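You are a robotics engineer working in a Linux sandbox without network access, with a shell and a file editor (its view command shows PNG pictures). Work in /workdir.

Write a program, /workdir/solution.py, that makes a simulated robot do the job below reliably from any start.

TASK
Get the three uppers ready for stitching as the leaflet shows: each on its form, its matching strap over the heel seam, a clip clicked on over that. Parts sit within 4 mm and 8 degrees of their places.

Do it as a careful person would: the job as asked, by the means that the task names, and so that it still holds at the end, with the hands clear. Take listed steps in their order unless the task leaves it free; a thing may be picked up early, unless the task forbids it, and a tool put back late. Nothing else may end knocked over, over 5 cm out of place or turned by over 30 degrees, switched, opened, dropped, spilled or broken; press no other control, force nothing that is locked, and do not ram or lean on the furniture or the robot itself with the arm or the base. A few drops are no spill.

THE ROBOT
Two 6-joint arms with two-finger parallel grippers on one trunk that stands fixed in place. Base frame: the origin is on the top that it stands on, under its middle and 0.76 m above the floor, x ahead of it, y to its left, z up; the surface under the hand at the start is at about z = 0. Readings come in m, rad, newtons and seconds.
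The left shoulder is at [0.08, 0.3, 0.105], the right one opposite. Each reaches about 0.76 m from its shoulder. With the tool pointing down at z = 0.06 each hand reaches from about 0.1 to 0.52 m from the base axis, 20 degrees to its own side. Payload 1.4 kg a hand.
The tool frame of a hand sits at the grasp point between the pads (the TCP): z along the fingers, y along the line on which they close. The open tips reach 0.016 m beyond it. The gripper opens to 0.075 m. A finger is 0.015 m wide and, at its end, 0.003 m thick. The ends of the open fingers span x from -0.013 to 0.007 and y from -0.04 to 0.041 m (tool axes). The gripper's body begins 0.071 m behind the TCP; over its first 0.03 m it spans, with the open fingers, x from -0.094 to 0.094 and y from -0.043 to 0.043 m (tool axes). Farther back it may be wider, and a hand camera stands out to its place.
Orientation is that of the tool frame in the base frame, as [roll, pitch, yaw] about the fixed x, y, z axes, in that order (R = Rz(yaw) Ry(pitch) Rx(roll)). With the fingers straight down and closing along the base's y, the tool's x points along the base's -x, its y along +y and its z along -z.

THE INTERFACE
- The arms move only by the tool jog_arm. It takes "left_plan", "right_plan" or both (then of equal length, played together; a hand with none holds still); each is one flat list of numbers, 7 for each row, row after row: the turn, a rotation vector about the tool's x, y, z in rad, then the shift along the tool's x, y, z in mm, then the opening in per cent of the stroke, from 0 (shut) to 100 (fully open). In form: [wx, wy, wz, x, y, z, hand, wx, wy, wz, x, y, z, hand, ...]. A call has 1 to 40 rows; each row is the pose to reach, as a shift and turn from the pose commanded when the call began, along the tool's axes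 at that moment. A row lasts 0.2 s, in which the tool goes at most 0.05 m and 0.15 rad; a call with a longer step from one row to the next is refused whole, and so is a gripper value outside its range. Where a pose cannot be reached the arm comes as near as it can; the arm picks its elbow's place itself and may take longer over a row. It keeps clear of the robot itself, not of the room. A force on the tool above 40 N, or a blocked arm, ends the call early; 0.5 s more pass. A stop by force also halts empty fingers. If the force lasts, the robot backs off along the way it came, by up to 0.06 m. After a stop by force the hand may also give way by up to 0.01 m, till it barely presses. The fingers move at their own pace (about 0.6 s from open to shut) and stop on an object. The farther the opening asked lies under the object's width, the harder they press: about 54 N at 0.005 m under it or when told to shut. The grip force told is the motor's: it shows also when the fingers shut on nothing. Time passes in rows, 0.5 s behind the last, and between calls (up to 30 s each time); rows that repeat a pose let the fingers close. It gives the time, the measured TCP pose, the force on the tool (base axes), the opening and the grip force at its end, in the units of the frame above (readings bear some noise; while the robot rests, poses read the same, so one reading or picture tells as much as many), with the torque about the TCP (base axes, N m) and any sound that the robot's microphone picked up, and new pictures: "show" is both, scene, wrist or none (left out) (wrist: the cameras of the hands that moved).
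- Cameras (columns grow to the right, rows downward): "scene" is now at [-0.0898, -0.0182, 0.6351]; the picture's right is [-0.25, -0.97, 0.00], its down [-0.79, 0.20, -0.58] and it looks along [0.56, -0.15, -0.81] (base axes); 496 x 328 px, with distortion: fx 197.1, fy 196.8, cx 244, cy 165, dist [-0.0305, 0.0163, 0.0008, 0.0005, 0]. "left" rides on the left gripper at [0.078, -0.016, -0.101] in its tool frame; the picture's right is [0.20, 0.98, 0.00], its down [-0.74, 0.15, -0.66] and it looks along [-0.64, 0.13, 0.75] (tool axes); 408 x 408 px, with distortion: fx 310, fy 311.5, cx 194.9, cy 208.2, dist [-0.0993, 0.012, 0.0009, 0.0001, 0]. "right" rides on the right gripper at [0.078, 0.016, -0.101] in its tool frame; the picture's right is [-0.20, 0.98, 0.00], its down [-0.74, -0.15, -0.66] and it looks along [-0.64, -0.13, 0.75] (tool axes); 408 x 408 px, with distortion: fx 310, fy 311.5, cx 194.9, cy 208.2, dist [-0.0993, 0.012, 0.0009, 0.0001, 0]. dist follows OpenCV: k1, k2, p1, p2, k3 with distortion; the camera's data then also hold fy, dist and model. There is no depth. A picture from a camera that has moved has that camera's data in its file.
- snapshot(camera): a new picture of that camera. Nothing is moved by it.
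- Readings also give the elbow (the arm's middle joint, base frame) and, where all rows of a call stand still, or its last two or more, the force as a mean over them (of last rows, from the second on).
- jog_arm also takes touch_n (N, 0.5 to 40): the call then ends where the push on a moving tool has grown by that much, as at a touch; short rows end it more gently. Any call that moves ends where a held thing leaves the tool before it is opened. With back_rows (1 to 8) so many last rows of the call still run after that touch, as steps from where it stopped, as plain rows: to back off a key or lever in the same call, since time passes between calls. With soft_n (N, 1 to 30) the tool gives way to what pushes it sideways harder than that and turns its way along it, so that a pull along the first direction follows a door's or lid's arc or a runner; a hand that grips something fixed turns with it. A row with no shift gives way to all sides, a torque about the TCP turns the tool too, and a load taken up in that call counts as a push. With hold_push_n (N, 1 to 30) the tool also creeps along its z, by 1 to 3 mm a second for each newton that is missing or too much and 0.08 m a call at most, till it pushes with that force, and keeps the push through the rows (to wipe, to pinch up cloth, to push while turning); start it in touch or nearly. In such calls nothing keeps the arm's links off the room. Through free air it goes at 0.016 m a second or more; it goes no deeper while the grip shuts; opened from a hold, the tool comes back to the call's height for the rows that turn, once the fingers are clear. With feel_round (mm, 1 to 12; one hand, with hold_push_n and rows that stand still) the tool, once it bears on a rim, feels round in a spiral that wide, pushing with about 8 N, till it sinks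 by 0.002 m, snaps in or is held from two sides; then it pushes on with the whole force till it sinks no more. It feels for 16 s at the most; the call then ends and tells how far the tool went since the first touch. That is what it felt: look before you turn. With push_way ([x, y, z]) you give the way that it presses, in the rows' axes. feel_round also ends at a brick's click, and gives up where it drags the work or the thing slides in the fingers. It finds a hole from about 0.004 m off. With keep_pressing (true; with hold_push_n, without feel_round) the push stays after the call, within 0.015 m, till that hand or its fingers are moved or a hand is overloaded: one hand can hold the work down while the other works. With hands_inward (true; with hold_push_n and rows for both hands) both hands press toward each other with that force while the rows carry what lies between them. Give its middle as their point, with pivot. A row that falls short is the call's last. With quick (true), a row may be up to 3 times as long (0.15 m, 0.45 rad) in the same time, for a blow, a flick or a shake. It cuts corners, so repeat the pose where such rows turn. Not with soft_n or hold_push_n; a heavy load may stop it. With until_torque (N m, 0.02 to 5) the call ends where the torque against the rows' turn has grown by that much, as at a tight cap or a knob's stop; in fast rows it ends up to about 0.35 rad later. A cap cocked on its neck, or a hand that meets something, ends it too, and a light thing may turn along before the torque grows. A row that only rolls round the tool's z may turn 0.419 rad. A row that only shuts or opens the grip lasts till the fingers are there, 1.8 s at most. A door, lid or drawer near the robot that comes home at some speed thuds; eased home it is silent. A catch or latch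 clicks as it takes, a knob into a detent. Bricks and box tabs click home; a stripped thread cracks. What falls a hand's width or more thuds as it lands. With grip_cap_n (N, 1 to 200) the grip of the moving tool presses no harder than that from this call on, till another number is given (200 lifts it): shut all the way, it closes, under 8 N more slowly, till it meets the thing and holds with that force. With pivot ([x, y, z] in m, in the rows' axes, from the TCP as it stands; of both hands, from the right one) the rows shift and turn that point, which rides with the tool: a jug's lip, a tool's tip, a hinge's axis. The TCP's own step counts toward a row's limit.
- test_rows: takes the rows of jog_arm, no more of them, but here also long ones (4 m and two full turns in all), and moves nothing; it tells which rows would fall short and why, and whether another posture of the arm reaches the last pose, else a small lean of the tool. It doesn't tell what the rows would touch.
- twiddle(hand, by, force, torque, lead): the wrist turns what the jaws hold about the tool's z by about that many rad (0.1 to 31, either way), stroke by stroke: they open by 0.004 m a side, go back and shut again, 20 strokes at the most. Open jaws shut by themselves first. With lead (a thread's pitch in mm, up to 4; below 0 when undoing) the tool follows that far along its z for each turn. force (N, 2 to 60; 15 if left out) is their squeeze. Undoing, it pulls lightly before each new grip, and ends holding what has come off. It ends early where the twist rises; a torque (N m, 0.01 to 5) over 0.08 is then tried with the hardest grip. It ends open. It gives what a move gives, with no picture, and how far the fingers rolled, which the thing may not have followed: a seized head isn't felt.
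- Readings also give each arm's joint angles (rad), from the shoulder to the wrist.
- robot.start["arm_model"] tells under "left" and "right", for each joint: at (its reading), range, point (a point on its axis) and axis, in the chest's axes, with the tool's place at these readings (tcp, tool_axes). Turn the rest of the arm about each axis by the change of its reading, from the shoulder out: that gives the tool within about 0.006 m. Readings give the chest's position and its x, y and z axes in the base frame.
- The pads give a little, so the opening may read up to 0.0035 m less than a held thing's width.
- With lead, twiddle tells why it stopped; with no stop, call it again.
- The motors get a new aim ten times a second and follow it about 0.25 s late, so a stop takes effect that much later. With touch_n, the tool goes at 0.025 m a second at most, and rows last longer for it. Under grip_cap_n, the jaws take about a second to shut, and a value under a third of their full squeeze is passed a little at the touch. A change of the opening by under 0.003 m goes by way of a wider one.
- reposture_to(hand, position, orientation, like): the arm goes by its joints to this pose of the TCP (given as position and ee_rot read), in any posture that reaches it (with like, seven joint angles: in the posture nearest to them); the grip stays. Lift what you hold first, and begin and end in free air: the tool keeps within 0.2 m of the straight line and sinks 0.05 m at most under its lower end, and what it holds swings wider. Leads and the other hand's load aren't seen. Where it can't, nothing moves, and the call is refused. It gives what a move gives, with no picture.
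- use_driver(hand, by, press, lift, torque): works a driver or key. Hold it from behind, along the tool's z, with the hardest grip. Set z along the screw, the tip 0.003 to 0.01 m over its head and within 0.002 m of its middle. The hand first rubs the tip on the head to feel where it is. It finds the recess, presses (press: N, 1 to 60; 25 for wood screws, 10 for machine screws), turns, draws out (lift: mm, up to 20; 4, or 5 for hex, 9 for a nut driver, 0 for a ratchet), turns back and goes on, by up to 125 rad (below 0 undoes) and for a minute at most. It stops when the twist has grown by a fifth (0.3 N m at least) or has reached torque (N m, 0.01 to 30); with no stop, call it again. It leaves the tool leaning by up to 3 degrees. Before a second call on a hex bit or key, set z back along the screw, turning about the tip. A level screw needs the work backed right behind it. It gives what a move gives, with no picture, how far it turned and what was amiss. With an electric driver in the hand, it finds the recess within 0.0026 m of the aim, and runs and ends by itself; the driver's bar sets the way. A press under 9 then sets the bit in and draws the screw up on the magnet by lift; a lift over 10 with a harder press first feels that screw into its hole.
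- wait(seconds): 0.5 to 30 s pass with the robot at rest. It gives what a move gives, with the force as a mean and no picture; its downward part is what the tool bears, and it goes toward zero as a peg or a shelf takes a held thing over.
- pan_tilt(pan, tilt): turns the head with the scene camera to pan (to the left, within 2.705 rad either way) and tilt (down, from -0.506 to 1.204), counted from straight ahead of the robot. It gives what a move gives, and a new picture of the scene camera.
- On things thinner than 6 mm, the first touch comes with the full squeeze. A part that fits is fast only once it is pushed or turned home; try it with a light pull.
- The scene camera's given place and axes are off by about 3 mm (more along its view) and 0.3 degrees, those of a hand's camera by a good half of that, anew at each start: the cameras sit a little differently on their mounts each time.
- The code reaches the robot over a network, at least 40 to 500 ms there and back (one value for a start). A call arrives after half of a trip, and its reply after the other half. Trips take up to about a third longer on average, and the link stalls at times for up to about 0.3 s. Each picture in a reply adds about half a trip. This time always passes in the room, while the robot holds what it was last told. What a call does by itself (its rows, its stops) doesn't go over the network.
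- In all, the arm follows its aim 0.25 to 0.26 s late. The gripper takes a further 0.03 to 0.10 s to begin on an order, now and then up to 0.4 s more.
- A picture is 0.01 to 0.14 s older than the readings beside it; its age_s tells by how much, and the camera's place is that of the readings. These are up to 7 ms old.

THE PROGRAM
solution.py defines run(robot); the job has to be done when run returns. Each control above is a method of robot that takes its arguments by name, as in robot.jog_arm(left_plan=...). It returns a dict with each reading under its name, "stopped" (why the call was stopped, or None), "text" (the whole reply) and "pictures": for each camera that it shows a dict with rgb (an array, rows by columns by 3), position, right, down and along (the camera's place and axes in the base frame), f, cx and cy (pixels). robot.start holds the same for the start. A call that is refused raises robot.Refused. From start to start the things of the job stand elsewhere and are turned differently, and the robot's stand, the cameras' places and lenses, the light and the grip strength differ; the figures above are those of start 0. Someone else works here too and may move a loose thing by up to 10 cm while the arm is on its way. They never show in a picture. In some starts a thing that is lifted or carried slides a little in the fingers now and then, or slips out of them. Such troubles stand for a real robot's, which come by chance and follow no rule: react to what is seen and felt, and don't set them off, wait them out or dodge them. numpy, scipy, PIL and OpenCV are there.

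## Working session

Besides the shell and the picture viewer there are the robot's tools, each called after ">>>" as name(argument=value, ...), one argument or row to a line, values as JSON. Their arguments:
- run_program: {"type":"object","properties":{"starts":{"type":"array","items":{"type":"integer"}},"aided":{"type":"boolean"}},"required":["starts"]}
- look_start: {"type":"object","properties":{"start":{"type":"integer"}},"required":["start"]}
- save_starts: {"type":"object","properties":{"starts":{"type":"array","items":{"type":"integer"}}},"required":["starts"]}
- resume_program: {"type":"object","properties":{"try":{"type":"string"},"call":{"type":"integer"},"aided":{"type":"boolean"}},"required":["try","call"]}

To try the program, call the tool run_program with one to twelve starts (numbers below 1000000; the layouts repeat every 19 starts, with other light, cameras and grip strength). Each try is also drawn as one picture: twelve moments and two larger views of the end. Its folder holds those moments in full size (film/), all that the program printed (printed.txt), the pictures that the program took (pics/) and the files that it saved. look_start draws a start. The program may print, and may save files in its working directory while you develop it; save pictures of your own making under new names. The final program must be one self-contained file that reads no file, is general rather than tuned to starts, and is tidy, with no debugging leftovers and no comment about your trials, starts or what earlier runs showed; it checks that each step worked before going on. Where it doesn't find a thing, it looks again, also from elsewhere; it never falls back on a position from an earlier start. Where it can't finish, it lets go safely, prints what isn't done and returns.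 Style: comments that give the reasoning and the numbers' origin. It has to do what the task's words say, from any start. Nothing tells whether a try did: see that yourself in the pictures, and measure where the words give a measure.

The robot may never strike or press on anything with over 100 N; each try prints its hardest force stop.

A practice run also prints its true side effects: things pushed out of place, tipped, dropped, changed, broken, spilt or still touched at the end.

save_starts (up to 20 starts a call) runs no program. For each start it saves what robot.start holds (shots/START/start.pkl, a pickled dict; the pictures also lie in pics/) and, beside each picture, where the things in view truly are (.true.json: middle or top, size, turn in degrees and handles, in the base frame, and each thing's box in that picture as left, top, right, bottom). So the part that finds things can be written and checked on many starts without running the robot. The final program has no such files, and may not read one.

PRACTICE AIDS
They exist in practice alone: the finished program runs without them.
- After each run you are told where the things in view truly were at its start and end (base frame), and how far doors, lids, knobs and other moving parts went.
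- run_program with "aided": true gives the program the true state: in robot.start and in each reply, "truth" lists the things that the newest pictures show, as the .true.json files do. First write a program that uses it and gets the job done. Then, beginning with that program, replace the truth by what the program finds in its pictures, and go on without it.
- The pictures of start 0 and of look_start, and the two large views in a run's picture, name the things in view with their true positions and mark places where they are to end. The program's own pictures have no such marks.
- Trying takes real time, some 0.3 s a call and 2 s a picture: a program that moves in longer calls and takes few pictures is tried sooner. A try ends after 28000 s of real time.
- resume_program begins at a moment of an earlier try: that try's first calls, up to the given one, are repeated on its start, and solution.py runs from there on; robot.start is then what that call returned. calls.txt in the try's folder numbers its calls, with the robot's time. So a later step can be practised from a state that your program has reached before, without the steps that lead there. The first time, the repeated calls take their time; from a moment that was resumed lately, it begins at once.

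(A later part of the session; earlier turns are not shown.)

```bash
cd /workdir; cat kin.py lib1.py vis.py
```

```text
import numpy as np
from scipy.spatial.transform import Rotation as Rot
def rpy(v): return Rot.from_euler('xyz',v).as_matrix()
def rv(v): return Rot.from_rotvec(v).as_matrix()
def logR(R): return Rot.from_matrix(R).as_rotvec()
def Rx(a): c,s=np.cos(a),np.sin(a); return np.array([[1,0,0],[0,c,-s],[0,s,c]])
def Ry(a): c,s=np.cos(a),np.sin(a); return np.array([[c,0,s],[0,1,0],[-s,0,c]])
def Rz(a): c,s=np.cos(a),np.sin(a); return np.array([[c,-s,0],[s,c,0],[0,0,1]])
def T_(R=np.eye(3),p=(0,0,0)):
    T=np.eye(4); T[:3,:3]=R; T[:3,3]=p; return T
def inv(T): return T_(T[:3,:3].T,-T[:3,:3].T@T[:3,3])
DOWN=np.diag([-1.,1,-1])
def ori(yaw=0,pitch=0,roll=0):
    return Rz(np.radians(yaw))@Ry(-np.radians(pitch))@Rx(np.radians(roll))@DOWN
L1,L2,BEND,L3,L4,CRANK=0.264,0.25224,0.24017,0.07395,0.1663,0.044
LO=np.array([-2.583,-1.536,0.035,-1.536,-1.536,-2.059]); HI=np.array([3.019,2.059,3.054,1.536,1.536,2.059])
def q_of(side,j):
    s=1 if side=='right' else -1
    return np.array([s*j[0],j[1],j[3],j[4],s*(j[5]-np.pi/2),s*j[6]])
def fk(side,q,frames=False):
    y=-0.3 if side=='right' else 0.3
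    F=[]
    T=T_(Rz(q[0]),(0.06,y,0.105)); F.append((T,2))
    T=T@T_(Ry(q[1]),(0.02,0,0)); F.append((T,1))
    T=T@T_(Ry(q[2]),(0,0,L1)); F.append((T,1))
    T=T@T_(Ry(q[3]),(-0.06,0,0.245)); F.append((T,1))
    T=T@T_(Rx(q[4]),(0,0,L3)); F.append((T,0))
    T=T@T_(Rz(q[5])); F.append((T,2))
    T=T@T_(p=(CRANK,0,L4))
    return (T,F) if frames else T
def ik(side,T):
    y=-0.3 if side=='right' else 0.3
    R=T[:3,:3]; W=T[:3,3]-R@[CRANK,0,L4]-[0.06,y,0.105]
    q1=np.arctan2(W[1],W[0]); M=Rz(-q1)@R
    pitch=np.arctan2(M[0,2],M[2,2])%(2*np.pi); q5=-np.arcsin(np.clip(M[1,2],-1,1)); q6=np.arctan2(M[1,0],M[1,1])
    r=np.hypot(W[0],W[1])-0.02-L3*np.sin(pitch); h=W[2]-L3*np.cos(pitch)
    c=(r*r+h*h-L1**2-L2**2)/(2*L1*L2)
    e=np.arccos(np.clip(c,-1,1))
    q2=np.arctan2(r,h)-np.arctan2(L2*np.sin(e),L1+L2*np.cos(e)); q3=e+BEND
    q=np.array([q1,q2,q3,pitch-q2-q3,q5,q6])
    m=min((q-LO).min(),(HI-q).min(),e-0.25 if c<1 else -0.25-(c-1))
    return q,m
import cv2, time, pickle
CAM={'right':np.array([0.0767,0.0158,-0.1003]),'left':np.array([0.0767,-0.0158,-0.1003])}
class Arm:
    def __init__(s,robot,side):
        s.r=robot; s.side=side; s.last=robot.start
        s.T=s.meas(); s.g=100.*min(1,s.last[side+'_grip_width']/0.075); s.log=[]
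    def meas(s):
        return T_(rpy(s.last[s.side+'_ee_rot']),s.last[s.side+'_position'])
    def play(s,Ts,gs,**kw):
        for a in range(0,len(Ts),40):
            I=inv(s.T); plan=[]
            for T,g in zip(Ts[a:a+40],gs[a:a+40]):
                D=I@T; plan+=list(logR(D[:3,:3]))+list(1000*D[:3,3])+[g]
            k=dict(kw)
            if a+40<len(Ts): k.pop('show',None)
            s.last=s.r.jog_arm(**{s.side+'_plan':[float(x) for x in plan]},**k)
            s.T,s.g=T,g
            if s.last['stopped'] or 'out of reach' in s.last['text']:
                print('STOP',s.last['stopped'],[l for l in s.last['text'].split('\n') if not l.startswith(('left_','right_','chest','head','time'))]); s.T=s.meas(); break
        s.log.append(dict(cmd=s.T.copy(),r=s.last))
        return s.last
    def jpath(s,A,B,step=0.04,rot=0.12):
        qa,qb=ik(s.side,A)[0],ik(s.side,B)[0]
        for n in range(1,200):
            Ts=[fk(s.side,qa+(qb-qa)*k/n) for k in range(n+1)]
            if all(np.linalg.norm(a[:3,3]-b[:3,3])<step and np.linalg.norm(logR(a[:3,:3].T@b[:3,:3]))<rot for a,b in zip(Ts,Ts[1:])): return Ts[1:]
    def lpath(s,A,B,step=0.04,rot=0.12):
        w=logR(A[:3,:3].T@B[:3,:3]); d=B[:3,3]-A[:3,3]
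        n=int(max(1,np.ceil(np.linalg.norm(d)/step),np.ceil(np.linalg.norm(w)/rot)))
        return [T_(A[:3,:3]@rv(w*k/n),A[:3,3]+d*k/n) for k in range(1,n+1)]
    def go(s,T=None,g=None,joint=False,step=0.04,hold=0,**kw):
        T=s.T if T is None else T; g=s.g if g is None else g
        Ts=(s.jpath if joint else s.lpath)(s.T,T,step); Ts+=[Ts[-1]]*hold
        return s.play(Ts,[g]*len(Ts),**kw)
    def over(s,T,z=0.13,**kw):
        A=s.T.copy(); B=T.copy(); A[2,3]=max(A[2,3],z); B[2,3]=max(B[2,3],z)
        Ts=s.jpath(s.T,A)+s.jpath(A,B)+s.jpath(B,T); Ts+=[Ts[-1]]*2
        return s.play(Ts,[s.g]*len(Ts),**kw)
    def err(s):
        M=s.meas(); return np.round((M[:3,3]-s.T[:3,3])*1000,1),np.round(np.degrees(logR(M[:3,:3]@s.T[:3,:3].T)),2)
def viewT(side,target,yaw,pitch,dist,ang=25):
    R=ori(yaw,pitch); a=np.radians(ang); s=1 if side=='right' else -1
    d=np.array([-np.sin(a),-0.08*s,np.cos(a)])
    return T_(R,np.array(target)-R@(CAM[side]+dist*d))
def thing(r,name,k=0):
    return [t for t in r['truth'] if t['name']==name][k]
import numpy as np, cv2
from kin import *
def app(T,X): return np.asarray(X,float)@T[:3,:3].T+T[:3,3]
YELLOW,RED,BLUE,BLACK,WOOD,FINGER,PLAIN,WHITE=range(8)
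class Mesh:
    def __init__(s,V,F,paint):
        s.V,s.F,s.paint=V,F,paint
        e=np.sort(np.concatenate([F[:,[0,1]],F[:,[1,2]],F[:,[2,0]]]),1); f=np.tile(np.arange(len(F)),3)
        o=np.lexsort(e.T); s.E=e[o][::2]; s.EF=f[o].reshape(-1,2)
    def __add__(s,o): return Mesh(np.vstack([s.V,o.V]),np.vstack([s.F,o.F+len(s.V)]),np.r_[s.paint,o.paint])
    def moved(s,T): return Mesh(app(T,s.V),s.F,s.paint)
def loft(rings,paint,hoop=False):
    rings=np.asarray(rings,float); n,k,_=rings.shape; V=rings.reshape(-1,3)
    bands=n if hoop else n-1
    r,c=np.divmod(np.arange(bands*k),k); a=r*k+c; b=r*k+(c+1)%k; d=(r+1)%n*k+c; e=(r+1)%n*k+(c+1)%k
    F=np.vstack([np.c_[a,b,e],np.c_[a,e,d]]); paint=np.broadcast_to(paint,bands); P=np.r_[paint[r],paint[r]]
    if not hoop:
        c=np.arange(k); V=np.vstack([V,rings[0].mean(0),rings[-1].mean(0)])
        F=np.vstack([F,np.c_[(c+1)%k,c,[n*k]*k],np.c_[(n-1)*k+c,(n-1)*k+(c+1)%k,[n*k+1]*k]]); P=np.r_[P,[paint[0]]*k,[paint[-1]]*k]
    if np.linalg.det(V[F]).sum()<0: F=F[:,::-1]
    return Mesh(V,F,P)
def block(x,y,z,paint):
    return loft([[(x[0],y[0],h),(x[1],y[0],h),(x[1],y[1],h),(x[0],y[1],h)] for h in z],paint)
def ribbon(line,thick,paint):
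    line=np.asarray(line,float); d=np.diff(line[:,:2],axis=0); d/=np.linalg.norm(d,axis=1)[:,None]
    t=np.vstack([d[:1],d[1:]+d[:-1],d[-1:]]); t/=np.linalg.norm(t,axis=1)[:,None]; n=np.c_[-t[:,1],t[:,0]]*thick/2
    return loft([[(-w/2,y+a,z+b),(w/2,y+a,z+b),(w/2,y-a,z-b),(-w/2,y-a,z-b)] for (y,z,w),(a,b) in zip(line,n)],paint)
def ramp(x,a,b): return np.clip((x-a)/(b-a),0,1)
class View:
    def __init__(s,p):
        s.p=p; s.rgb=p['rgb'].astype(np.float32); s.f=np.array([p['f'],p['fy']]); s.c=np.array([p['cx'],p['cy']]); s.dist=np.array(p['dist'],float)
        u,_,v=np.linalg.svd(np.c_[p['right'],p['down'],p['along']]); s.T=T_(u@v,p['position'])
        s.size=np.array(s.rgb.shape[1::-1])
        im=cv2.GaussianBlur(s.rgb,(0,0),0.6); px=im[::3,::3].reshape(-1,3)+1
        lum=px.mean(1); ok=(lum>np.percentile(lum,50))&(px.max(1)<1.45*px.min(1))
        px=px[ok] if ok.sum()>200 else px
        s.grey=np.median(px,0); im=im/s.grey
        r,g,b=np.moveaxis(np.log(im+0.06),2,0); lum=np.log(im.mean(2)+0.03)
        red=ramp(r-g,0.35,0.75); blue=ramp(b-r,0.45,0.9); yellow=ramp(g-b,0.75,1.2)
        warm=ramp(r-b,0.15,0.5); wood=warm*(1-red)*(1-yellow)
        dark=ramp(-lum,0.2,2.0)*(1-red)*(1-blue)
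        s.maps=np.stack([yellow,red,blue,dark*(1-0.7*warm),wood,dark*(1-warm),lum*0,ramp(lum,-0.8,0.2)]).astype(np.float32)
        s.lum=lum
    def pixel(s,X):
        x,y=X[...,0]/X[...,2],X[...,1]/X[...,2]; k1,k2,p1,p2,_=s.dist; r=x*x+y*y; f=1+k1*r+k2*r*r
        return np.stack([x*f+2*p1*x*y+p2*(r+2*x*x),y*f+p1*(r+2*y*y)+2*p2*x*y],-1)*s.f+s.c
    def ray(s,uv):
        K=np.array([[s.f[0],0,s.c[0]],[0,s.f[1],s.c[1]],[0,0,1]])
        xy=cv2.undistortPoints(np.asarray(uv,float).reshape(-1,1,2),K,s.dist).reshape(-1,2)
        return np.c_[xy,np.ones(len(xy))]
    def inside(s,X,margin=3):
        z=np.maximum(X[:,2],1e-3); uv=s.pixel(np.c_[X[:,:2],z])
        return (X[:,2]>0.015)&(np.hypot(X[:,0],X[:,1])<1.8*z)&(uv>margin).all(1)&(uv<s.size-1-margin).all(1)
def cast(items,rays):
    """depth, paint and item of the first face that each ray meets"""
    depth=np.full(len(rays),9.); paint=np.full(len(rays),PLAIN); owner=np.full(len(rays),-1)
    for k,(m,T) in enumerate(items):
        V=app(T,m.V); sel=np.arange(len(rays))
        if V[:,2].max()<0.01: continue
        if V[:,2].min()>0.01:
            xy=V[:,:2]/V[:,2:]; sel=np.flatnonzero(((rays[:,:2]>=xy.min(0))&(rays[:,:2]<=xy.max(0))).all(1))
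        A,B,C=V[m.F[:,0]],V[m.F[:,1]],V[m.F[:,2]]; N=np.stack([np.cross(B,C),np.cross(C,A),np.cross(A,B)]); det=(N[0]*A).sum(1)
        front=np.flatnonzero(det<-1e-15)
        if not len(sel) or not len(front): continue
        N=(N[:,front]/det[front,None]).astype(np.float32); R=rays[sel].astype(np.float32)
        i,j=np.nonzero((R@N[0].T>=0)&(R@N[1].T>=0)&(R@N[2].T>=0))
        z=1/(R[i]*N.sum(0)[j]).sum(1); o=np.argsort(-z); i,j,z=sel[i[o]],j[o],z[o]; near=z<depth[i]; i,j,z=i[near],j[near],z[near]
        depth[i]=z; paint[i]=m.paint[front[j]]; owner[i]=k
    return depth,paint,owner
class Outline:
    """points on the visible colour borders of the first `count` items"""
    def __init__(s,view,items,count,gap=4.,probe=0.8):
        parts=[]
        for k,(m,T) in enumerate(items[:count]):
            V=app(T,m.V); front=np.linalg.det(V[m.F])<0; a,b=m.EF.T
            E=m.E[(front[a]!=front[b])|(front[a]&(m.paint[a]!=m.paint[b]))]
            P,Q=V[E[:,0]],V[E[:,1]]; z=np.maximum((P[:,2]+Q[:,2])/2,0.05)
            D=Q-P; mid=(P+Q)/2; length=np.linalg.norm(D[:,:2]-mid[:,:2]/z[:,None]*D[:,2:],axis=1)/z*view.f[0]/gap
            ends=np.cumsum(np.minimum(length,150)); t=np.arange(0.5,ends[-1] if len(ends) else 0); e=np.searchsorted(ends,t); w=1-(ends[e]-t)/np.minimum(length,150)[e]
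            parts.append((np.full(len(e),k),E[e],w,P[e]+D[e]*w[:,None],D[e]))
        s.item,s.ends,s.w,X,D=[np.concatenate(x) for x in zip(*parts)]
        ok=view.inside(X); s.item,s.ends,s.w,X,D=s.item[ok],s.ends[ok],s.w[ok],X[ok],D[ok]
        s.uv=view.pixel(X); t=view.pixel(X+D*1e-3)-s.uv; t/=np.linalg.norm(t,axis=1)[:,None]+1e-12; s.n=np.c_[-t[:,1],t[:,0]]
        ray=X/X[:,2:]; off=np.c_[s.n*probe/view.f,np.zeros(len(X))]
        depth,paint,owner=[a.reshape(3,-1) for a in cast(items,np.vstack([ray-off,ray+off,ray]))]
        seen=(depth[2]>X[:,2]-0.0012)&(depth[:2].min(0)>X[:,2]-0.008)
        s.key=paint[:2].min(0); s.other=paint[:2].max(0); s.n[paint[1]<paint[0]]*=-1
        s.keep(seen&(s.key!=s.other)&(s.key<PLAIN)&(owner[:2]==s.item).any(0))
    def keep(s,ok):
        for a,v in list(vars(s).items()): setattr(s,a,v[ok])
    def points(s,items):
        X=np.zeros((len(s.w),3))
        for k in np.unique(s.item):
            m,T=items[k]; i=s.item==k; X[i]=app(T,m.V[s.ends[i,0]]*(1-s.w[i,None])+m.V[s.ends[i,1]]*s.w[i,None])
        return X
    def search(s,view,reach):
        """offset along the normal to the border in the picture, and how clear that is"""
        n=int(2*reach)+8; t=np.arange(-n,n+1)*0.5; N=len(s.w)
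        s.found=s.uv.copy(); s.clear=np.zeros(N)
        if not N: return
        tang=np.c_[s.n[:,1],-s.n[:,0]]; G=(s.uv[:,None]+t[None,:,None]*s.n[:,None])
        def sample(im,i=slice(None)): return sum(cv2.remap(im,(G[i]+d*tang[i,None]).astype(np.float32),None,cv2.INTER_LINEAR,borderMode=cv2.BORDER_REPLICATE) for d in(-1,0,1))/3
        m=np.zeros((N,len(t)))
        for key in np.unique(s.key): m[s.key==key]=sample(view.maps[key],s.key==key)
        drop=m[:,5:-11]-m[:,11:-5]; k=np.argmax(drop*np.exp(-0.5*(t[8:-8]/reach)**2),1); r=np.arange(N); clear=drop[r,k]; k+=8
        rgb=sample(view.rgb); way=rgb[r,k+4]-rgb[r,k-4]; way/=np.linalg.norm(way,axis=1)[:,None]+1e-6
        prof=(rgb*way[:,None]).sum(2); slope=np.zeros_like(prof); slope[:,2:-2]=prof[:,4:]+prof[:,3:-1]-prof[:,1:-3]-prof[:,:-4]
        k=k-4+np.argmax(slope[r[:,None],k[:,None]+np.arange(-4,5)],1); a,b,c=slope[r,k-1],slope[r,k],slope[r,k+1]
        off=t[k]+0.25*np.clip((a-c)/np.minimum(a-2*b+c,-1e-6),-2,2)
        s.found=s.uv+off[:,None]*s.n; s.clear=ramp(clear,0.05,0.3)*(b>=np.maximum(a,c))
    def miss(s,view,items): return ((view.pixel(s.points(items))-s.found)*s.n).sum(1)
def step(x): return T_(rv(x[3:6]),x[:3])
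```

```bash
cd /workdir; cat shapes0.py shapes1.py ba.py dev.py show.py mont.py
```

```text
from vis import *
MM=1e-3
def mm(m): m.V=m.V*MM; return m
def strap_mesh(q,paint):
    # q: half gap(centre line), long z, long knee, long flare, short z, short knee, short flare, w top, w tip, thick, w short, crown, ylong, yshort
    h,zl,kl,fl,zs,ks,fs,w,wt,th,ws,r,yl,ys=q
    return mm(ribbon([(-yl-fl,-zl,wt),(-yl,-zl+kl,wt+(w-wt)*kl/zl),(-h,th/2-r,w),(-h+0.3*r,th/2-0.3*r,w),(-h+r,th/2,w),(h-r,th/2,w),(h-0.3*r,th/2-0.3*r,w),(h,th/2-r,w),(ys,-zs+ks,ws),(ys+fs,-zs,ws)],th,paint))
STRAP0=np.array([3.3,44.5,5,1.5,20,5,1.5,15,9,1.4,15,2,3.3,3.3])
def clip_mesh(q):
    h,z,k,f,w,th,r,yk,hw,ht,hz=q
    half=[(yk+f,-z,w),(yk,-z+k,w),(h,th/2-r,w),(h-0.3*r,th/2-0.3*r,w),(h-r,th/2,w)]
    return mm(ribbon([(-y,z,w) for y,z,w in half]+half[::-1],th,YELLOW)+block((-hw/2,hw/2),(-ht/2,ht/2),(th/2,hz),YELLOW))
CLIP0=np.array([5.7,17,6,2.2,13,1.4,2,5.7,12,6,14])
def holder_mesh(q):
    L,W,H,rl,ry,rt,rz,pl,py,pt,pz=q
    return mm(block((-L/2,L/2),(-W/2,W/2),(0,H),WOOD)+block((-rl/2,rl/2),(ry-rt/2,ry+rt/2),(H-1,rz),WOOD)+block((-pl/2,pl/2),(py-pt/2,py+pt/2),(H-1,pz),PLAIN))
HOLD0=np.array([150,100,10,140,-25,8,41,140,25,2.5,64])
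from shapes0 import *
from scipy.interpolate import CubicSpline
_B={}
def around(table,per=4):
    k=len(table)
    if (k,per) not in _B: _B[k,per]=CubicSpline(np.arange(k+1),np.vstack([np.eye(k),np.eye(k)[:1]]),bc_type='periodic')(np.arange(k*per)/per)
    return _B[k,per]@table
def outward(P):
    t=np.roll(P,-1,0)-np.roll(P,1,0); return np.c_[t[:,1],-t[:,0]]/np.hypot(t[:,0],t[:,1])[:,None]
SCALE={RED:231.7/238.3,BLACK:1.,BLUE:245/238.3}
def upper_mesh(tab,g,paint):
    t=around(tab); foot=t[:,:2]; rim=t[:,2:5]; n=outward(foot); m=outward(rim); z=lambda P,h: np.c_[P,np.broadcast_to(h,len(P))]
    ctl=[z(foot,0),z(foot+n*t[:,5:6],t[:,6]),z(rim[:,:2]+m*t[:,7:8],rim[:,2]-t[:,8]),rim]
    bez=lambda v: (1-v)**3*ctl[0]+3*v*(1-v)**2*ctl[1]+3*v*v*(1-v)*ctl[2]+v**3*ctl[3]
    wall,crown,lip=g
    rings=[bez(v) for v in(0,0.15,0.3,0.5,0.7,0.85,1)]
    rings+=[rim+z(-m*wall*0.3,crown),rim+z(-m*wall*0.7,crown),rim+z(-m*wall,0),rim+z(-m*wall,-lip),bez(0.5)+z(-n*wall,-2),bez(0)+z(-n*wall,0)]
    me=loft(rings,[paint]*10+[PLAIN]*2+[paint],hoop=True); me.V=me.V*MM*SCALE[paint]; return me
half=[(0,-119),(17,-112),(26,-95),(27,-65),(28,-25),(35,15),(39,50),(32,87),(17,111),(0,119)]
hrim=[(0,-118,55),(16,-111,55),(24,-95,53),(24,-70,49),(23,-40,44),(24,-10,39),(24,18,36),(19,40,33),(10,51,33),(0,54,33)]
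hc=[(0,18,0,18),(0,18,0,18),(0,18,1,18),(0,17,1,16),(0,16,3,13),(0,16,6,8),(0,16,9,4),(0,16,18,2),(0,15,26,1),(0,15,30,1)]
t=np.c_[half,hrim,hc].astype(float); m=t[-2:0:-1].copy(); m[:,[0,2]]*=-1
UP0=np.vstack([t,m]); UG0=np.array([3.,1,1.5])
FORM0=UP0[:,:2]-outward(UP0[:,:2])*4; FG0=np.array([0,8,2,14,7,19,0.])
def form_mesh(tab,g,scale):
    P=around(tab,3); n=outward(P); h=1+g[6]*P[:,1]/1000
    return mm(loft([np.c_[P*scale-n*i,z*h] for i,z in [(0,0),g[0:2],g[2:4],g[4:6]]],WOOD))
def board_items(b,ftab,fg):
    pitch,H,ty,tw,tl,tx,heel=b[:7]; it=[]
    for k,c in enumerate([RED,BLACK,BLUE]):
        x=(k-1)*pitch
        it.append((form_mesh(ftab,fg,SCALE[c]),T_(p=np.array([x,heel*(SCALE[c]-1),H])*MM)))
        it.append((mm(block((x+tx-tw/2,x+tx+tw/2),(ty-tl/2,ty+tl/2),(H-0.1,H+0.1),c)),np.eye(4)))
    return it
B0=np.array([114,10,-142,45,16,0,119.])
from dev import *
from shapes0 import *
from scipy.spatial import ConvexHull
def finger_mask_items(v):
    # provisional: flat polygons near the lens, right camera, fully open
    out=[]
    for poly in [[(126,263),(128,245),(88,40),(-30,-30),(-30,140),(0,160),(92,232),(118,263)],[(296,233),(303,232),(326,192),(440,60),(440,-30),(272,-30),(274,65),(284,215)],[(-30,-30),(440,-30),(440,66),(225,70),(205,35),(80,46),(-30,46)]]:
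        uv=407-np.array(poly,float); c=uv.mean(0); uv+=3*(uv-c)/np.linalg.norm(uv-c,axis=1)[:,None]; r=v.ray(uv)
        out.append((loft([r*0.03,r*0.031],FINGER),np.eye(4)))
    return out
def draw(v,o,k=2,flip=True):
    im=up((255*(v.rgb/255)**0.75).astype(np.uint8),k)
    for u,f,c in zip(o.uv,o.found,o.clear):
        e=np.linalg.norm(u-f); dots(im,[u],k,(0,255,0) if c>0.3 and e<0.7 else (255,255,0) if c>0.3 and e<1.5 else (255,0,255),0.9)
    return im[::-1,::-1].copy() if flip else im
def shift_align(v,items,count,keys,span=30):
    uv=np.stack(np.meshgrid(np.arange(0,v.size[0],2),np.arange(0,v.size[1],2)),-1); _,paint,own=cast(items,v.ray(uv.reshape(-1,2))); paint=paint.reshape(uv.shape[:2]); own=own.reshape(uv.shape[:2])
    sc=0; n=span//2
    for k in keys:
        t=((paint==k)&(own<count)).astype(np.float32); m=cv2.copyMakeBorder(v.maps[k][::2,::2]-0.5,n,n,n,n,cv2.BORDER_CONSTANT,value=0)
        sc=sc+cv2.matchTemplate(m,t,cv2.TM_CCORR)
    j,i=np.unravel_index(np.argmax(sc),sc.shape); return np.array([i-n,j-n])*2.
def solve(views,cams,build,th,sig,reaches,fix=None,camsig=(0.02,0.1),extra=None,occl=finger_mask_items,reg=None,verbose=True,th0=None):
    """views; cams: believed camera poses (updated); build(th)-> world items; returns th,cams,outlines"""
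    for v,C in zip(views,cams): v.C0=getattr(v,"C0",C)
    th=th.copy(); th0=th.copy() if th0 is None else th0; n=len(th); free=np.flatnonzero(sig>0)
    for reach in reaches:
        items=build(th); ds=[]
        for j in free:
            t=th.copy(); t[j]+=sig[j]*1e-3; ds.append(build(t))
        W=[app(T,m.V) for m,T in items]; offs=np.cumsum([0]+[len(w) for w in W]); W=np.vstack(W)
        dW=np.array([(np.vstack([app(T,m.V) for m,T in d])-W)*1e3 for d in ds]).reshape(len(free),len(W),3)
        outs=[]
        for v,C in zip(views,cams):
            I=inv(C); o=Outline(v,[(m,I@T) for m,T in items]+occl(v),len(items),gap=3); o.keep(o.other!=FINGER); o.search(v,reach); outs.append(o)
        x=np.zeros(len(free)); 
        for it in range(4):
            H=np.eye(len(free)); g=-(x+((th-th0)[free]/sig[free])); back=[]; allr=[]
            if reg is not None:
                A=reg[0][:,free]*sig[free]; H+=A.T@A; g-=A.T@(reg[0]@th-reg[1]+A@x)
            Wc=W+np.tensordot(x,dW,1) if len(free) else W
            for v,C,o in zip(views,cams,outs):
                e=o.ends+offs[o.item][:,None]; w=o.w[:,None]; X=app(inv(C),Wc[e[:,0]]*(1-w)+Wc[e[:,1]]*w)
                uv=v.pixel(X); r=((uv-o.found)*o.n).sum(1); G=np.stack([((v.pixel(X+d*1e-6)-uv)*o.n).sum(1)*1e6 for d in np.eye(3)],1)
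                Jc=-np.c_[G,np.cross(X,G)]; Gw=G@C[:3,:3].T
                Js=((dW[:,e[:,0]]*(1-w)+dW[:,e[:,1]]*w)*Gw).sum(2).T
                wt=o.clear/(1+(r/max(0.4,reach*0.2))**2)/0.5**2; allr.append(r[o.clear>0.3])
                D=inv(v.C0)@C; pr=np.r_[D[:3,3],logR(D[:3,:3])]; P=np.diag(np.repeat(1/np.array(camsig)**2,3))
                Hc=Jc.T@(Jc*wt[:,None])+P; gc=-Jc.T@(wt*r)-P@pr; B=Js.T@(Jc*wt[:,None]); Hi=np.linalg.inv(Hc)
                H+=Js.T@(Js*wt[:,None])-B@Hi@B.T; g+=-Js.T@(wt*r)-B@Hi@gc; back.append((Hi,gc,B)); v.info=Hc
            dx=np.linalg.solve(H,g) if len(free) else x; x=x+dx
            cams=[C@step(Hi@(gc-B.T@dx)) for C,(Hi,gc,B) in zip(cams,back)]
        th[free]+=x*sig[free]
        if verbose: a=np.abs(np.concatenate(allr)); print(reach,len(a),'med',np.median(a).round(3),'<1px',(a<1).mean().round(3))
    return th,cams,outs
def coarse(v,C,items,keys,occl=finger_mask_items,span=30):
    I=inv(C); d=shift_align(v,[(m,I@T) for m,T in items]+occl(v),len(items),keys,span)
    return C@step(np.r_[0,0,0,d[1]/310,-d[0]/310,0])
import numpy as np,cv2,pickle,json
from kin import *
from mont import *
np.set_printoptions(precision=4,suppress=True,linewidth=170)
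def camT(p): 
    R=np.c_[p['right'],p['down'],p['along']]; u,_,v=np.linalg.svd(R); return T_(u@v,p['position'])
def proj(p,Xc):
    x=Xc[...,0]/Xc[...,2]; y=Xc[...,1]/Xc[...,2]; k1,k2,p1,p2,_=p['dist']; r=x*x+y*y; f=1+k1*r+k2*r*r
    return np.stack([p['f']*(x*f+2*p1*x*y+p2*(r+2*x*x))+p['cx'],p['fy']*(y*f+p1*(r+2*y*y)+2*p2*x*y)+p['cy']],-1)
def app(T,X): return np.asarray(X)@T[:3,:3].T+T[:3,3]
def boxe(c,s):
    P=np.array([[x,y,z] for x in(-.5,.5) for y in(-.5,.5) for z in(-.5,.5)])*s+c
    return [(P[i],P[j]) for i in range(8) for j in range(i) if bin(i^j).count('1')==1]
def up(a,k): return cv2.resize(a,None,fx=k,fy=k,interpolation=cv2.INTER_CUBIC)
def line(im,uv,k,col=(0,255,0)):
    cv2.polylines(im,[np.round(((uv+.5)*k-.5)*16).astype(np.int32)],False,col,1,cv2.LINE_AA,4)
def dots(im,uv,k,col=(0,255,0),r=1):
    for u in uv: cv2.circle(im,tuple(np.round(((u+.5)*k-.5)*16).astype(int)),int(r*16),col,-1,cv2.LINE_AA,4)
import sys,numpy as np,cv2
from PIL import Image
from mont import *
# usage: show.py out cols scale flip files...
out,cols,scale,flip=sys.argv[1],int(sys.argv[2]),float(sys.argv[3]),int(sys.argv[4])
ims=[]
for f in sys.argv[5:]:
    a=np.array(Image.open(f).convert('RGB'))
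    if flip and 'scene' not in f: a=a[::-1,::-1].copy()
    a=cv2.resize(a,None,fx=scale,fy=scale,interpolation=cv2.INTER_CUBIC)
    cv2.putText(a,f.split('/')[-1][:-4],(4,16),0,0.5,(255,255,0),1)
    ims.append(a)
save(out,mont(ims,cols))
import sys,pickle,numpy as np,cv2
from PIL import Image
def mont(ims,cols,scale=1):
    h=max(i.shape[0] for i in ims); w=max(i.shape[1] for i in ims)
    rows=(len(ims)+cols-1)//cols
    o=np.zeros((rows*h,cols*w,3),np.uint8)
    for k,i in enumerate(ims):
        o[k//cols*h:k//cols*h+i.shape[0],k%cols*w:k%cols*w+i.shape[1]]=i
    if scale!=1: o=cv2.resize(o,None,fx=scale,fy=scale,interpolation=cv2.INTER_CUBIC)
    return o
def save(p,a): Image.fromarray(a).save(p)
```

```bash
cd /workdir; cat fit_holder.py fit_up.py errmodel.py ex2.py ex3.py ex4.py; ls runs runs/004_start0 | head -40; ls shots/0 shots/0/pics start0 start0/pics; cat shots/0/pics/*scene*.true.json | head -60
```

```text
from ba import *
log=pickle.load(open('runs/004_start0/log.pkl','rb'))
views=[View(l['r']['pictures']['right']) for l in log[:13]]
H=T_(Rz(np.radians(-94)),(0.228,-0.579,0))
def build(t):
    hq,sq,cq,e=t[:11],t[11:25],t[25:36],t[36:]
    it=[(holder_mesh(hq),H)]
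    for k,c in enumerate([BLACK,BLUE,RED]):
        it.append((strap_mesh(sq,c),H@T_(Rx(e[12+k]*0.01),np.array([(k-1)*47+e[k],hq[8]+e[3+k],hq[10]])*MM)))
        it.append((clip_mesh(cq),H@T_(p=np.array([(k-1)*47+e[6+k],hq[4]+e[9+k],hq[6]])*MM)))
    return it
th=np.r_[HOLD0,STRAP0,CLIP0,np.zeros(15)]
cams=[coarse(v,v.T,build(th),[YELLOW,RED,BLUE]) for v in views]
_,cams,outs=solve(views,cams,build,th,th*0,[10,8,6,4])
sig=np.r_[0.1,0.1,2,3,1,2,2,3,1,0.01,0.3,np.ones(14),np.ones(11),np.ones(15)*0.3]
th1,cams,outs=solve(views,cams,build,th,sig,[4,3,3,2,2,2,2],th0=th)
print(th1[:11].round(2),th1[11:25].round(2),th1[25:36].round(2),th1[36:].round(2),sep='\n')
save('v/a.png',mont([draw(v,o,3)[520:,150:1150] for v,o in list(zip(views,outs))[2:11:2]]+[draw(views[0],outs[0],3)[520:,150:1150]],2,0.8))
pickle.dump((th1,cams),open('holder_fit.pkl','wb'))
for l,v,C in zip(log,views,cams):
    M=T_(rpy(l['r']['right_ee_rot']),l['r']['right_position']); Tt=C@inv(v.T)@M
    print(ik('right',M)[0].round(2),((Tt[:3,3]-M[:3,3])*1000).round(1),np.degrees(logR(Tt[:3,:3]@M[:3,:3].T)).round(2),np.degrees(ik('right',Tt)[0]-ik('right',M)[0]).round(2))
from ba import *
from shapes1 import *
log=pickle.load(open('runs/004_start0/log.pkl','rb'))
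hth,hc=pickle.load(open('holder_fit.pkl','rb'))
idx=list(range(8,47)); views=[View(log[i]['r']['pictures']['right']) for i in idx]
DQ=np.radians([-0.9,0.6,-0.3,0.3,-1.9,3.5])
def guess(r,v):
    M=T_(rpy(r['right_ee_rot']),r['right_position']); return fk('right',ik('right',M)[0]+DQ)@inv(M)@v.T
cams=[guess(log[i]['r'],v) for i,v in zip(idx,views)]
H=T_(Rz(np.radians(-94)),(0.228,-0.579,0)); t=hth; hq,sq,cq,e=t[:11],t[11:25],t[25:36],t[36:]
hold=[(holder_mesh(hq),H)]
for k,c in enumerate([BLACK,BLUE,RED]):
    hold.append((strap_mesh(sq,c),H@T_(p=np.array([(k-1)*47.4,hq[8],hq[10]])*MM))); hold.append((clip_mesh(cq),H@T_(p=np.array([(k-1)*47.4,hq[4],hq[6]])*MM)))
def pl(p): return T_(Rz(np.radians(p[2])),(p[0]*MM,p[1]*MM,0))
parts=dict(up=UP0,ug=UG0,form=FORM0,fg=FG0,b=B0,pose=np.array([[389,-581,-158.],[319,6,-88],[364,168,-85],[348,-221,-90]]))
def pack(d): return np.concatenate([np.ravel(np.broadcast_to(d[k],parts[k].shape)) for k in parts]).astype(float)
def unpack(t):
    d={};i=0
    for k,v in parts.items(): d[k]=t[i:i+v.size].reshape(v.shape); i+=v.size
    return d
def build(t):
    d=unpack(t); B=pl(d['pose'][3])
    return [(upper_mesh(d['up'],d['ug'],c),pl(p)) for c,p in zip([RED,BLACK,BLUE],d['pose'])]+[(m,B@T) for m,T in board_items(d['b'],d['form'],d['fg'])]+hold
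th0=pack(parts)
def smooth_reg():
    I=unpack(np.arange(len(th0))); rows=[]
    for tab,ws in [(I['up'],[1,1,1,1,1,1.5,2,2,2]),(I['form'],[1,1])]:
        for c,w in enumerate(ws):
            for k in range(len(tab)):
                r=np.zeros(len(th0)); r[tab[k,c]]=-2; r[tab[k-1,c]]=1; r[tab[(k+1)%len(tab),c]]=1; rows.append(r/w/1.5)
    A=np.array(rows); return A,A@th0
if __name__=='__main__':
    sig=pack(dict(up=[3,3,3,3,3,2,3,3,3],ug=0.5,form=3,fg=[1,2,2,2,2,3,1],b=[2,1,4,4,2,1,30],pose=[[.3,.3,.3]]*3+[[5,5,2]]))
    th,cams,outs=solve(views,cams,build,th0,sig,[10,8,8,6,6],camsig=(0.0005,0.003),reg=smooth_reg())
    th,cams,outs=solve(views,cams,build,th,sig,[5,4,4,3,3,2,2],camsig=(0.02,0.1),reg=smooth_reg(),th0=th0)
    pickle.dump((th,cams),open('up_fit.pkl','wb'))
    for k,v in unpack(th).items(): print(k); print(v.round(1))
    save('v/a.png',mont([draw(views[i-8],outs[i-8],2)[300:] for i in(14,19,22,29,42,45,34,37)],2))
    for i,v,C in zip(idx,views,cams):
        r=log[i]['r']; M=T_(rpy(r['right_ee_rot']),r['right_position']); Tt=C@inv(v.T)@M
        print(i,ik('right',M)[0].round(2),((Tt[:3,3]-M[:3,3])*1000).round(1),np.degrees(ik('right',Tt)[0]-ik('right',M)[0]).round(2))
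from fit_up import *
from scipy.optimize import least_squares
th,cams=pickle.load(open('up_fit.pkl','rb'))
_,cams,outs=solve(views,cams,build,th,th*0,[2],verbose=False)
MOUNT=T_(np.c_[[-0.2025,0.9793,0],np.cross([-0.6426,-0.1329,0.7546],[-0.2025,0.9793,0]),[-0.6426,-0.1329,0.7546]],(0.0778,0.016,-0.1007))
def grav(q):
    T,F=fk('right',q,True); pts=[(app(F[1][0],[0,0,0.13]),1.4,1),(app(F[2][0],[-0.05,0,0.12]),1.0,2),(app(F[3][0],[0,0,0.05]),0.45,3),(app(F[4][0],[0,0,0.03]),0.4,4),(app(F[5][0],[0.015,0,0.08]),0.7,5)]
    return np.array([sum(np.cross(p-A[:3,3],[0,0,-9.81*m])@A[:3,a] for p,m,l in pts if l>=j) for j,(A,a) in enumerate(F)])
D=[]
for i,v,C in zip(idx,views,cams):
    r=log[i]['r']; q=ik('right',T_(rpy(r['right_ee_rot']),r['right_position']))[0]; qc=ik('right',log[i]['cmd'])[0]
    cov=np.linalg.inv(v.info)*9+np.diag([0.0003**2]*3+[0.001**2]*3)
    if i!=39: D.append((q,C,np.linalg.cholesky(np.linalg.inv(cov)).T,grav(q),np.sign(qc-q),qc-q))
def res(x,use,raw=False):
    out=[]
    for q,C,W,g,sg,_ in D:
        Tt=step(np.r_[x[24:27],x[27:29],0])@fk('right',q+x[:6]+use[0]*x[12:18]*g+use[1]*x[18:24]*sg); P=Tt@MOUNT@step(x[6:12]); E=inv(C)@P
        if raw: Tm=C@inv(MOUNT@step(x[6:12])); out.append(np.r_[(Tm[:3,3]-Tt[:3,3])*1000,np.degrees(logR(Tm[:3,:3]@Tt[:3,:3].T))])
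        else: out.append(W@np.r_[E[:3,3],logR(E[:3,:3])])
    if raw: return np.array(out)
    return np.r_[np.concatenate(out),x/np.r_[[0.06]*6,[0.0015]*3,[0.004]*3,[0.01]*6,[0.01]*6,[use[2]*0.003+1e-7]*3,[use[2]*0.01+1e-7]*2]]
for use in [(0,0,0),(1,0,0),(0,1,0),(1,1,0),(1,1,1)]:
    s=least_squares(res,np.zeros(29),args=(use,),x_scale=1e-3); x=s.x
    print(use,round(s.cost),'rms',res(x,use,True).std(0).round(2)); print('  off',np.degrees(x[:6]).round(2),'mount',(x[6:9]*1e3).round(1),np.degrees(x[9:12]).round(2),'sag',np.degrees(x[12:18]).round(2),'lash',np.degrees(x[18:24]).round(2),(x[24:]*1e3).round(1))
print('grav range',np.array([d[3] for d in D]).min(0),np.array([d[3] for d in D]).max(0))
print(np.degrees([d[5] for d in D]).round(2)[:20])
def views():
    V=[]
    H=(0.228,-0.579,0.04)
    for tgt,yaws,pitches,dists in [(H,range(-150,61,30),(0,25,45),(0.19,)),((0.389,-0.581,0.03),range(-150,61,35),(0,35),(0.25,)),
        ((0.33,-0.23,0.02),range(-90,91,30),(0,25),(0.3,)),((0.25,-0.12,0.02),(-60,0,60,110),(0,30),(0.2,)),((0.25,-0.34,0.02),(-100,-50,0,60),(0,30),(0.2,)),((0.32,0.0,0.03),(0,45,90,130),(10,35),(0.25,))]:
        for y in yaws:
            for p in pitches:
                for d in dists:
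                    for dp,dd in [(0,0),(5,0),(10,0),(0,0.02),(10,0.02),(0,0.04),(0,0.06)]:
                        T=viewT('right',tgt,y,p+dp,d+dd)
                        cam=T[:3,3]+T[:3,:3]@CAM['right']
                        if ik('right',T)[1]>0.03 and ik('right',T_(T[:3,:3],(T[0,3],T[1,3],max(0.14,T[2,3]))))[1]>0.02 and T[2,3]>0.105 and cam[2]>0.13: V.append(T); break
    return V
def run(robot):
    R=Arm(robot,'right'); L=Arm(robot,'left')
    for T in views():
        R.over(T,z=0.14,show='wrist'); print(R.err())
    pickle.dump(R.log,open('log.pkl','wb'))
def run(robot):
    R=Arm(robot,'right'); L=Arm(robot,'left'); out={}
    R.over(T_(ori(-30,15),(0.42,-0.55,0.2)),z=0.15); L.over(T_(ori(-15,15),(0.42,0.28,0.19)))
    for a in (R,L):
        out[a.side]=[a.go(g=g,hold=3,show='wrist') for g in (100,70,40,15,0)]
        a.go(g=100)
    R.over(T_(ori(-90,5),(0.24,-0.36,0.10)),z=0.13); q0=ik('right',R.T)[0]; n=len(R.log)
    seq=list(np.arange(0,1.61,0.1))+list(np.arange(1.5,-0.01,-0.1))+list(np.arange(0.3,2.2,0.3))+list(np.arange(1.8,-0.1,-0.3))
    for d in seq: R.go(fk('right',q0+np.radians(d)*np.array([1,1,-1,1,1,1])))
    out['ramp']=R.log[n:]; out['seq']=seq; out['start']=robot.start
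    pickle.dump(out,open('log.pkl','wb'))
def run(robot):
    R=Arm(robot,'right'); np.set_printoptions(precision=1,suppress=True,linewidth=200)
    def e(T): return (R.meas()[:3,3]-T[:3,3])*1000
    def sh(T,d): return T_(T[:3,:3],T[:3,3]+np.array(d)/1000)
    for T in [T_(ori(-90,5),(0.24,-0.36,0.11)),T_(ori(90,10),(0.23,-0.11,0.11))]:
        R.over(T,z=0.12)
        for ax in range(3):
            out=[]
            for d in list(np.arange(0.4,3.3,0.4))+list(np.arange(2.8,-0.1,-0.4)):
                R.go(sh(T,np.eye(3)[ax]*d)); out.append(e(T))
            print('ramp',ax); print(np.array(out).T)
        for rep in range(2):
            R.go(sh(T,(0,0,0))); out=[]
            for k in range(1,13):
                G=sh(T,(0,0,-2.5*k)); err=e(sh(T,(0,0,-2.5*(k-1))))
                R.go(sh(R.T,np.array([0,0,-2.5])-0.6*err)); out.append(e(G))
            print('stepdown'); print(np.array(out).T)
        for rep in range(4):
            R.go(T); R.go(sh(T,(0,0,-10)),step=0.002); a=e(sh(T,(0,0,-10))); R.go(sh(T,(0,0,-30)),step=0.002,**({'touch_n':8} if rep>1 else {})); print('slow',a,e(sh(T,(0,0,-30))),R.last['right_wrist_force'])
        R.go(T)
runs:
002_start0
003_start0
004_start0
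005_start0
005_start3
005_start6
006_start0

runs/004_start0:
calls.txt
film
film.png
log.pkl
pics
printed.txt
solution.py
shots/0:
pics
start.pkl

shots/0/pics:
000_left.json
000_left.png
000_left.true.json
000_right.json
000_right.png
000_right.true.json
000_scene.json
000_scene.png
000_scene.true.json

start0:
pics

start0/pics:
000_left.json
000_left.png
000_right.json
000_right.png
000_scene.json
000_scene.png
{"time_s": 0.0, "things": [{"name": "red moulded upper", "centre": [0.389, -0.581, 0.027], "size": [0.077, 0.232, 0.055], "yaw": -158.0, "tilt": 0, "foot_top_z": [0.0, 0.055], "box": [346, 123, 357, 140]}, {"name": "red folded strap", "centre": [0.25, -0.627, 0.043], "size": [0.015, 0.011, 0.046], "yaw": -94.0, "tilt": 0, "foot_top_z": [0.02, 0.066], "box": [368, 147, 377, 156]}, {"name": "black moulded upper", "centre": [0.319, 0.006, 0.028], "size": [0.079, 0.238, 0.056], "yaw": -88.0, "tilt": 0, "foot_top_z": [0.0, 0.056], "box": [196, 153, 222, 205]}, {"name": "black folded strap", "centre": [0.257, -0.534, 0.043], "size": [0.015, 0.011, 0.046], "yaw": -94.0, "tilt": 0, "foot_top_z": [0.02, 0.066], "box": [347, 150, 354, 159]}, {"name": "blue moulded upper", "centre": [0.364, 0.168, 0.029], "size": [0.081, 0.245, 0.058], "yaw": -85.0, "tilt": 0, "foot_top_z": [0.0, 0.058], "box": [153, 152, 176, 205]}, {"name": "blue folded strap", "centre": [0.253, -0.581, 0.043], "size": [0.015, 0.011, 0.046], "yaw": -94.0, "tilt": 0, "foot_top_z": [0.02, 0.066], "box": [357, 149, 366, 158]}, {"name": "binding clip", "centre": [0.207, -0.53, 0.04], "size": [0.013, 0.017, 0.031], "yaw": -94.0, "tilt": 0, "foot_top_z": [0.024, 0.055], "box": [353, 163, 359, 170]}, {"name": "binding clip", "centre": [0.204, -0.577, 0.04], "size": [0.013, 0.017, 0.031], "yaw": -94.0, "tilt":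 0, "foot_top_z": [0.024, 0.055], "box": [364, 161, 371, 168]}, {"name": "binding clip", "centre": [0.2, -0.624, 0.04], "size": [0.013, 0.017, 0.031], "yaw": -94.0, "tilt": 0, "foot_top_z": [0.024, 0.055], "box": [375, 159, 383, 166]}, {"name": "gel heel pad", "centre": [0.375, 0.47, 0.018], "size": [0.023, 0.029, 0.006], "yaw": -90.0, "tilt": 0, "foot_top_z": [0.015, 0.021], "box": [73, 186, 82, 194]}, {"name": "leaflet", "centre": [0.598, -0.216, 0.135], "size": [0.42, 0.183, 0.27], "yaw": -88.0, "tilt": 0, "foot_top_z": [0.0, 0.27], "box": [188, 51, 295, 142]}, {"name": "white bow", "centre": [0.45, 0.475, 0.005], "size": [0.038, 0.018, 0.01], "yaw": -82.0, "tilt": 0, "foot_top_z": [0.0, 0.01], "box": [77, 172, 89, 178]}, {"name": "parts rest", "centre": [0.3, 0.512, 0.008], "size": [0.135, 0.19, 0.015], "yaw": -90.0, "tilt": 0, "foot_top_z": [0.0, 0.015], "box": [28, 186, 89, 249]}, {"name": "right insole", "centre": [0.295, 0.55, 0.017], "size": [0.063, 0.19, 0.003], "yaw": -90.0, "tilt": 0, "foot_top_z": [0.015, 0.018], "box": [29, 222, 47, 247]}, {"name": "strap holder", "centre": [0.228, -0.579, 0.032], "size": [0.15, 0.1, 0.064], "yaw": -94.0, "tilt": 0, "foot_top_z": [0.0, 0.064], "box": [340, 147, 384, 177]}, {"name": "right cup sole", "centre": [0.3, 0.647, 0.007], "size": [0.07, 0.197, 0.014], "yaw": -88.0, "tilt": 0, "foot_top_z": [0.0, 0.014], "box": [-10, 205, 29, 257]}]}
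```

View /workdir/start0/pics/000_scene.png

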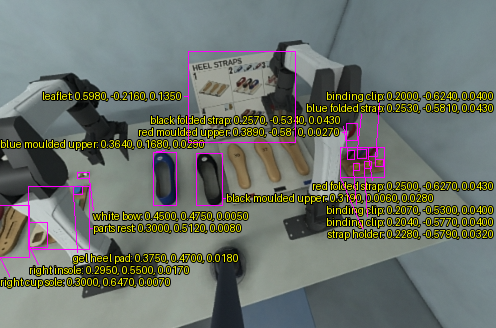

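```bash
cd /workdir; ls runs/005_start0/pics runs/003_start0/pics | head -60; python3 show.py v/a.png 3 1.2 1 runs/005_start0/pics/*left.png; cat runs/005_start0/calls.txt | head -30; cat runs/005_start0/printed.txt | head
```

```text
runs/003_start0/pics:
000_left.json
000_left.png
000_right.json
000_right.png
000_scene.json
000_scene.png
001_right.json
001_right.png
002_right.json
002_right.png
003_right.json
003_right.png
004_right.json
004_right.png
006_right.json
006_right.png
007_right.json
007_right.png
008_right.json
008_right.png
009_right.json
009_right.png
011_right.json
011_right.png
012_right.json
012_right.png
013_right.json
013_right.png
015_right.json
015_right.png
016_scene.json
016_scene.png

runs/005_start0/pics:
000_left.json
000_left.png
000_right.json
000_right.png
000_scene.json
000_scene.png
003_right.json
003_right.png
004_right.json
004_right.png
006_right.json
006_right.png
007_right.json
007_right.png
008_right.json
008_right.png
011_left.json
011_left.png
012_left.json
012_left.png
013_left.json
013_left.png
014_left.json
014_left.png
016_left.json
1 0.9 s jog_arm
2 3.0 s jog_arm
3 4.4 s jog_arm
4 6.0 s jog_arm
5 7.7 s jog_arm
6 9.3 s jog_arm
7 10.7 s jog_arm
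8 11.9 s jog_arm
9 13.3 s jog_arm
10 14.9 s jog_arm
11 16.5 s jog_arm
12 18.1 s jog_arm
13 19.8 s jog_arm
14 21.0 s jog_arm
15 25.2 s jog_arm
16 26.0 s jog_arm
17 26.7 s jog_arm
18 27.5 s jog_arm
19 28.3 s jog_arm
20 29.0 s jog_arm
21 29.8 s jog_arm
22 30.6 s jog_arm
23 31.4 s jog_arm
24 32.1 s jog_arm
25 32.9 s jog_arm
26 33.6 s jog_arm
27 34.5 s jog_arm
28 35.3 s jog_arm
29 36.0 s jog_arm
30 36.8 s jog_arm
STOP None ['right hand out of reach, approached as far as the arm can: row 1 (row 1: joint 4 at its end (1 is at the shoulder); short by 0.004 m and 0.0 rad)', "right joints allow a turn about the tool's z of: [2.094, -2.094]"]
```

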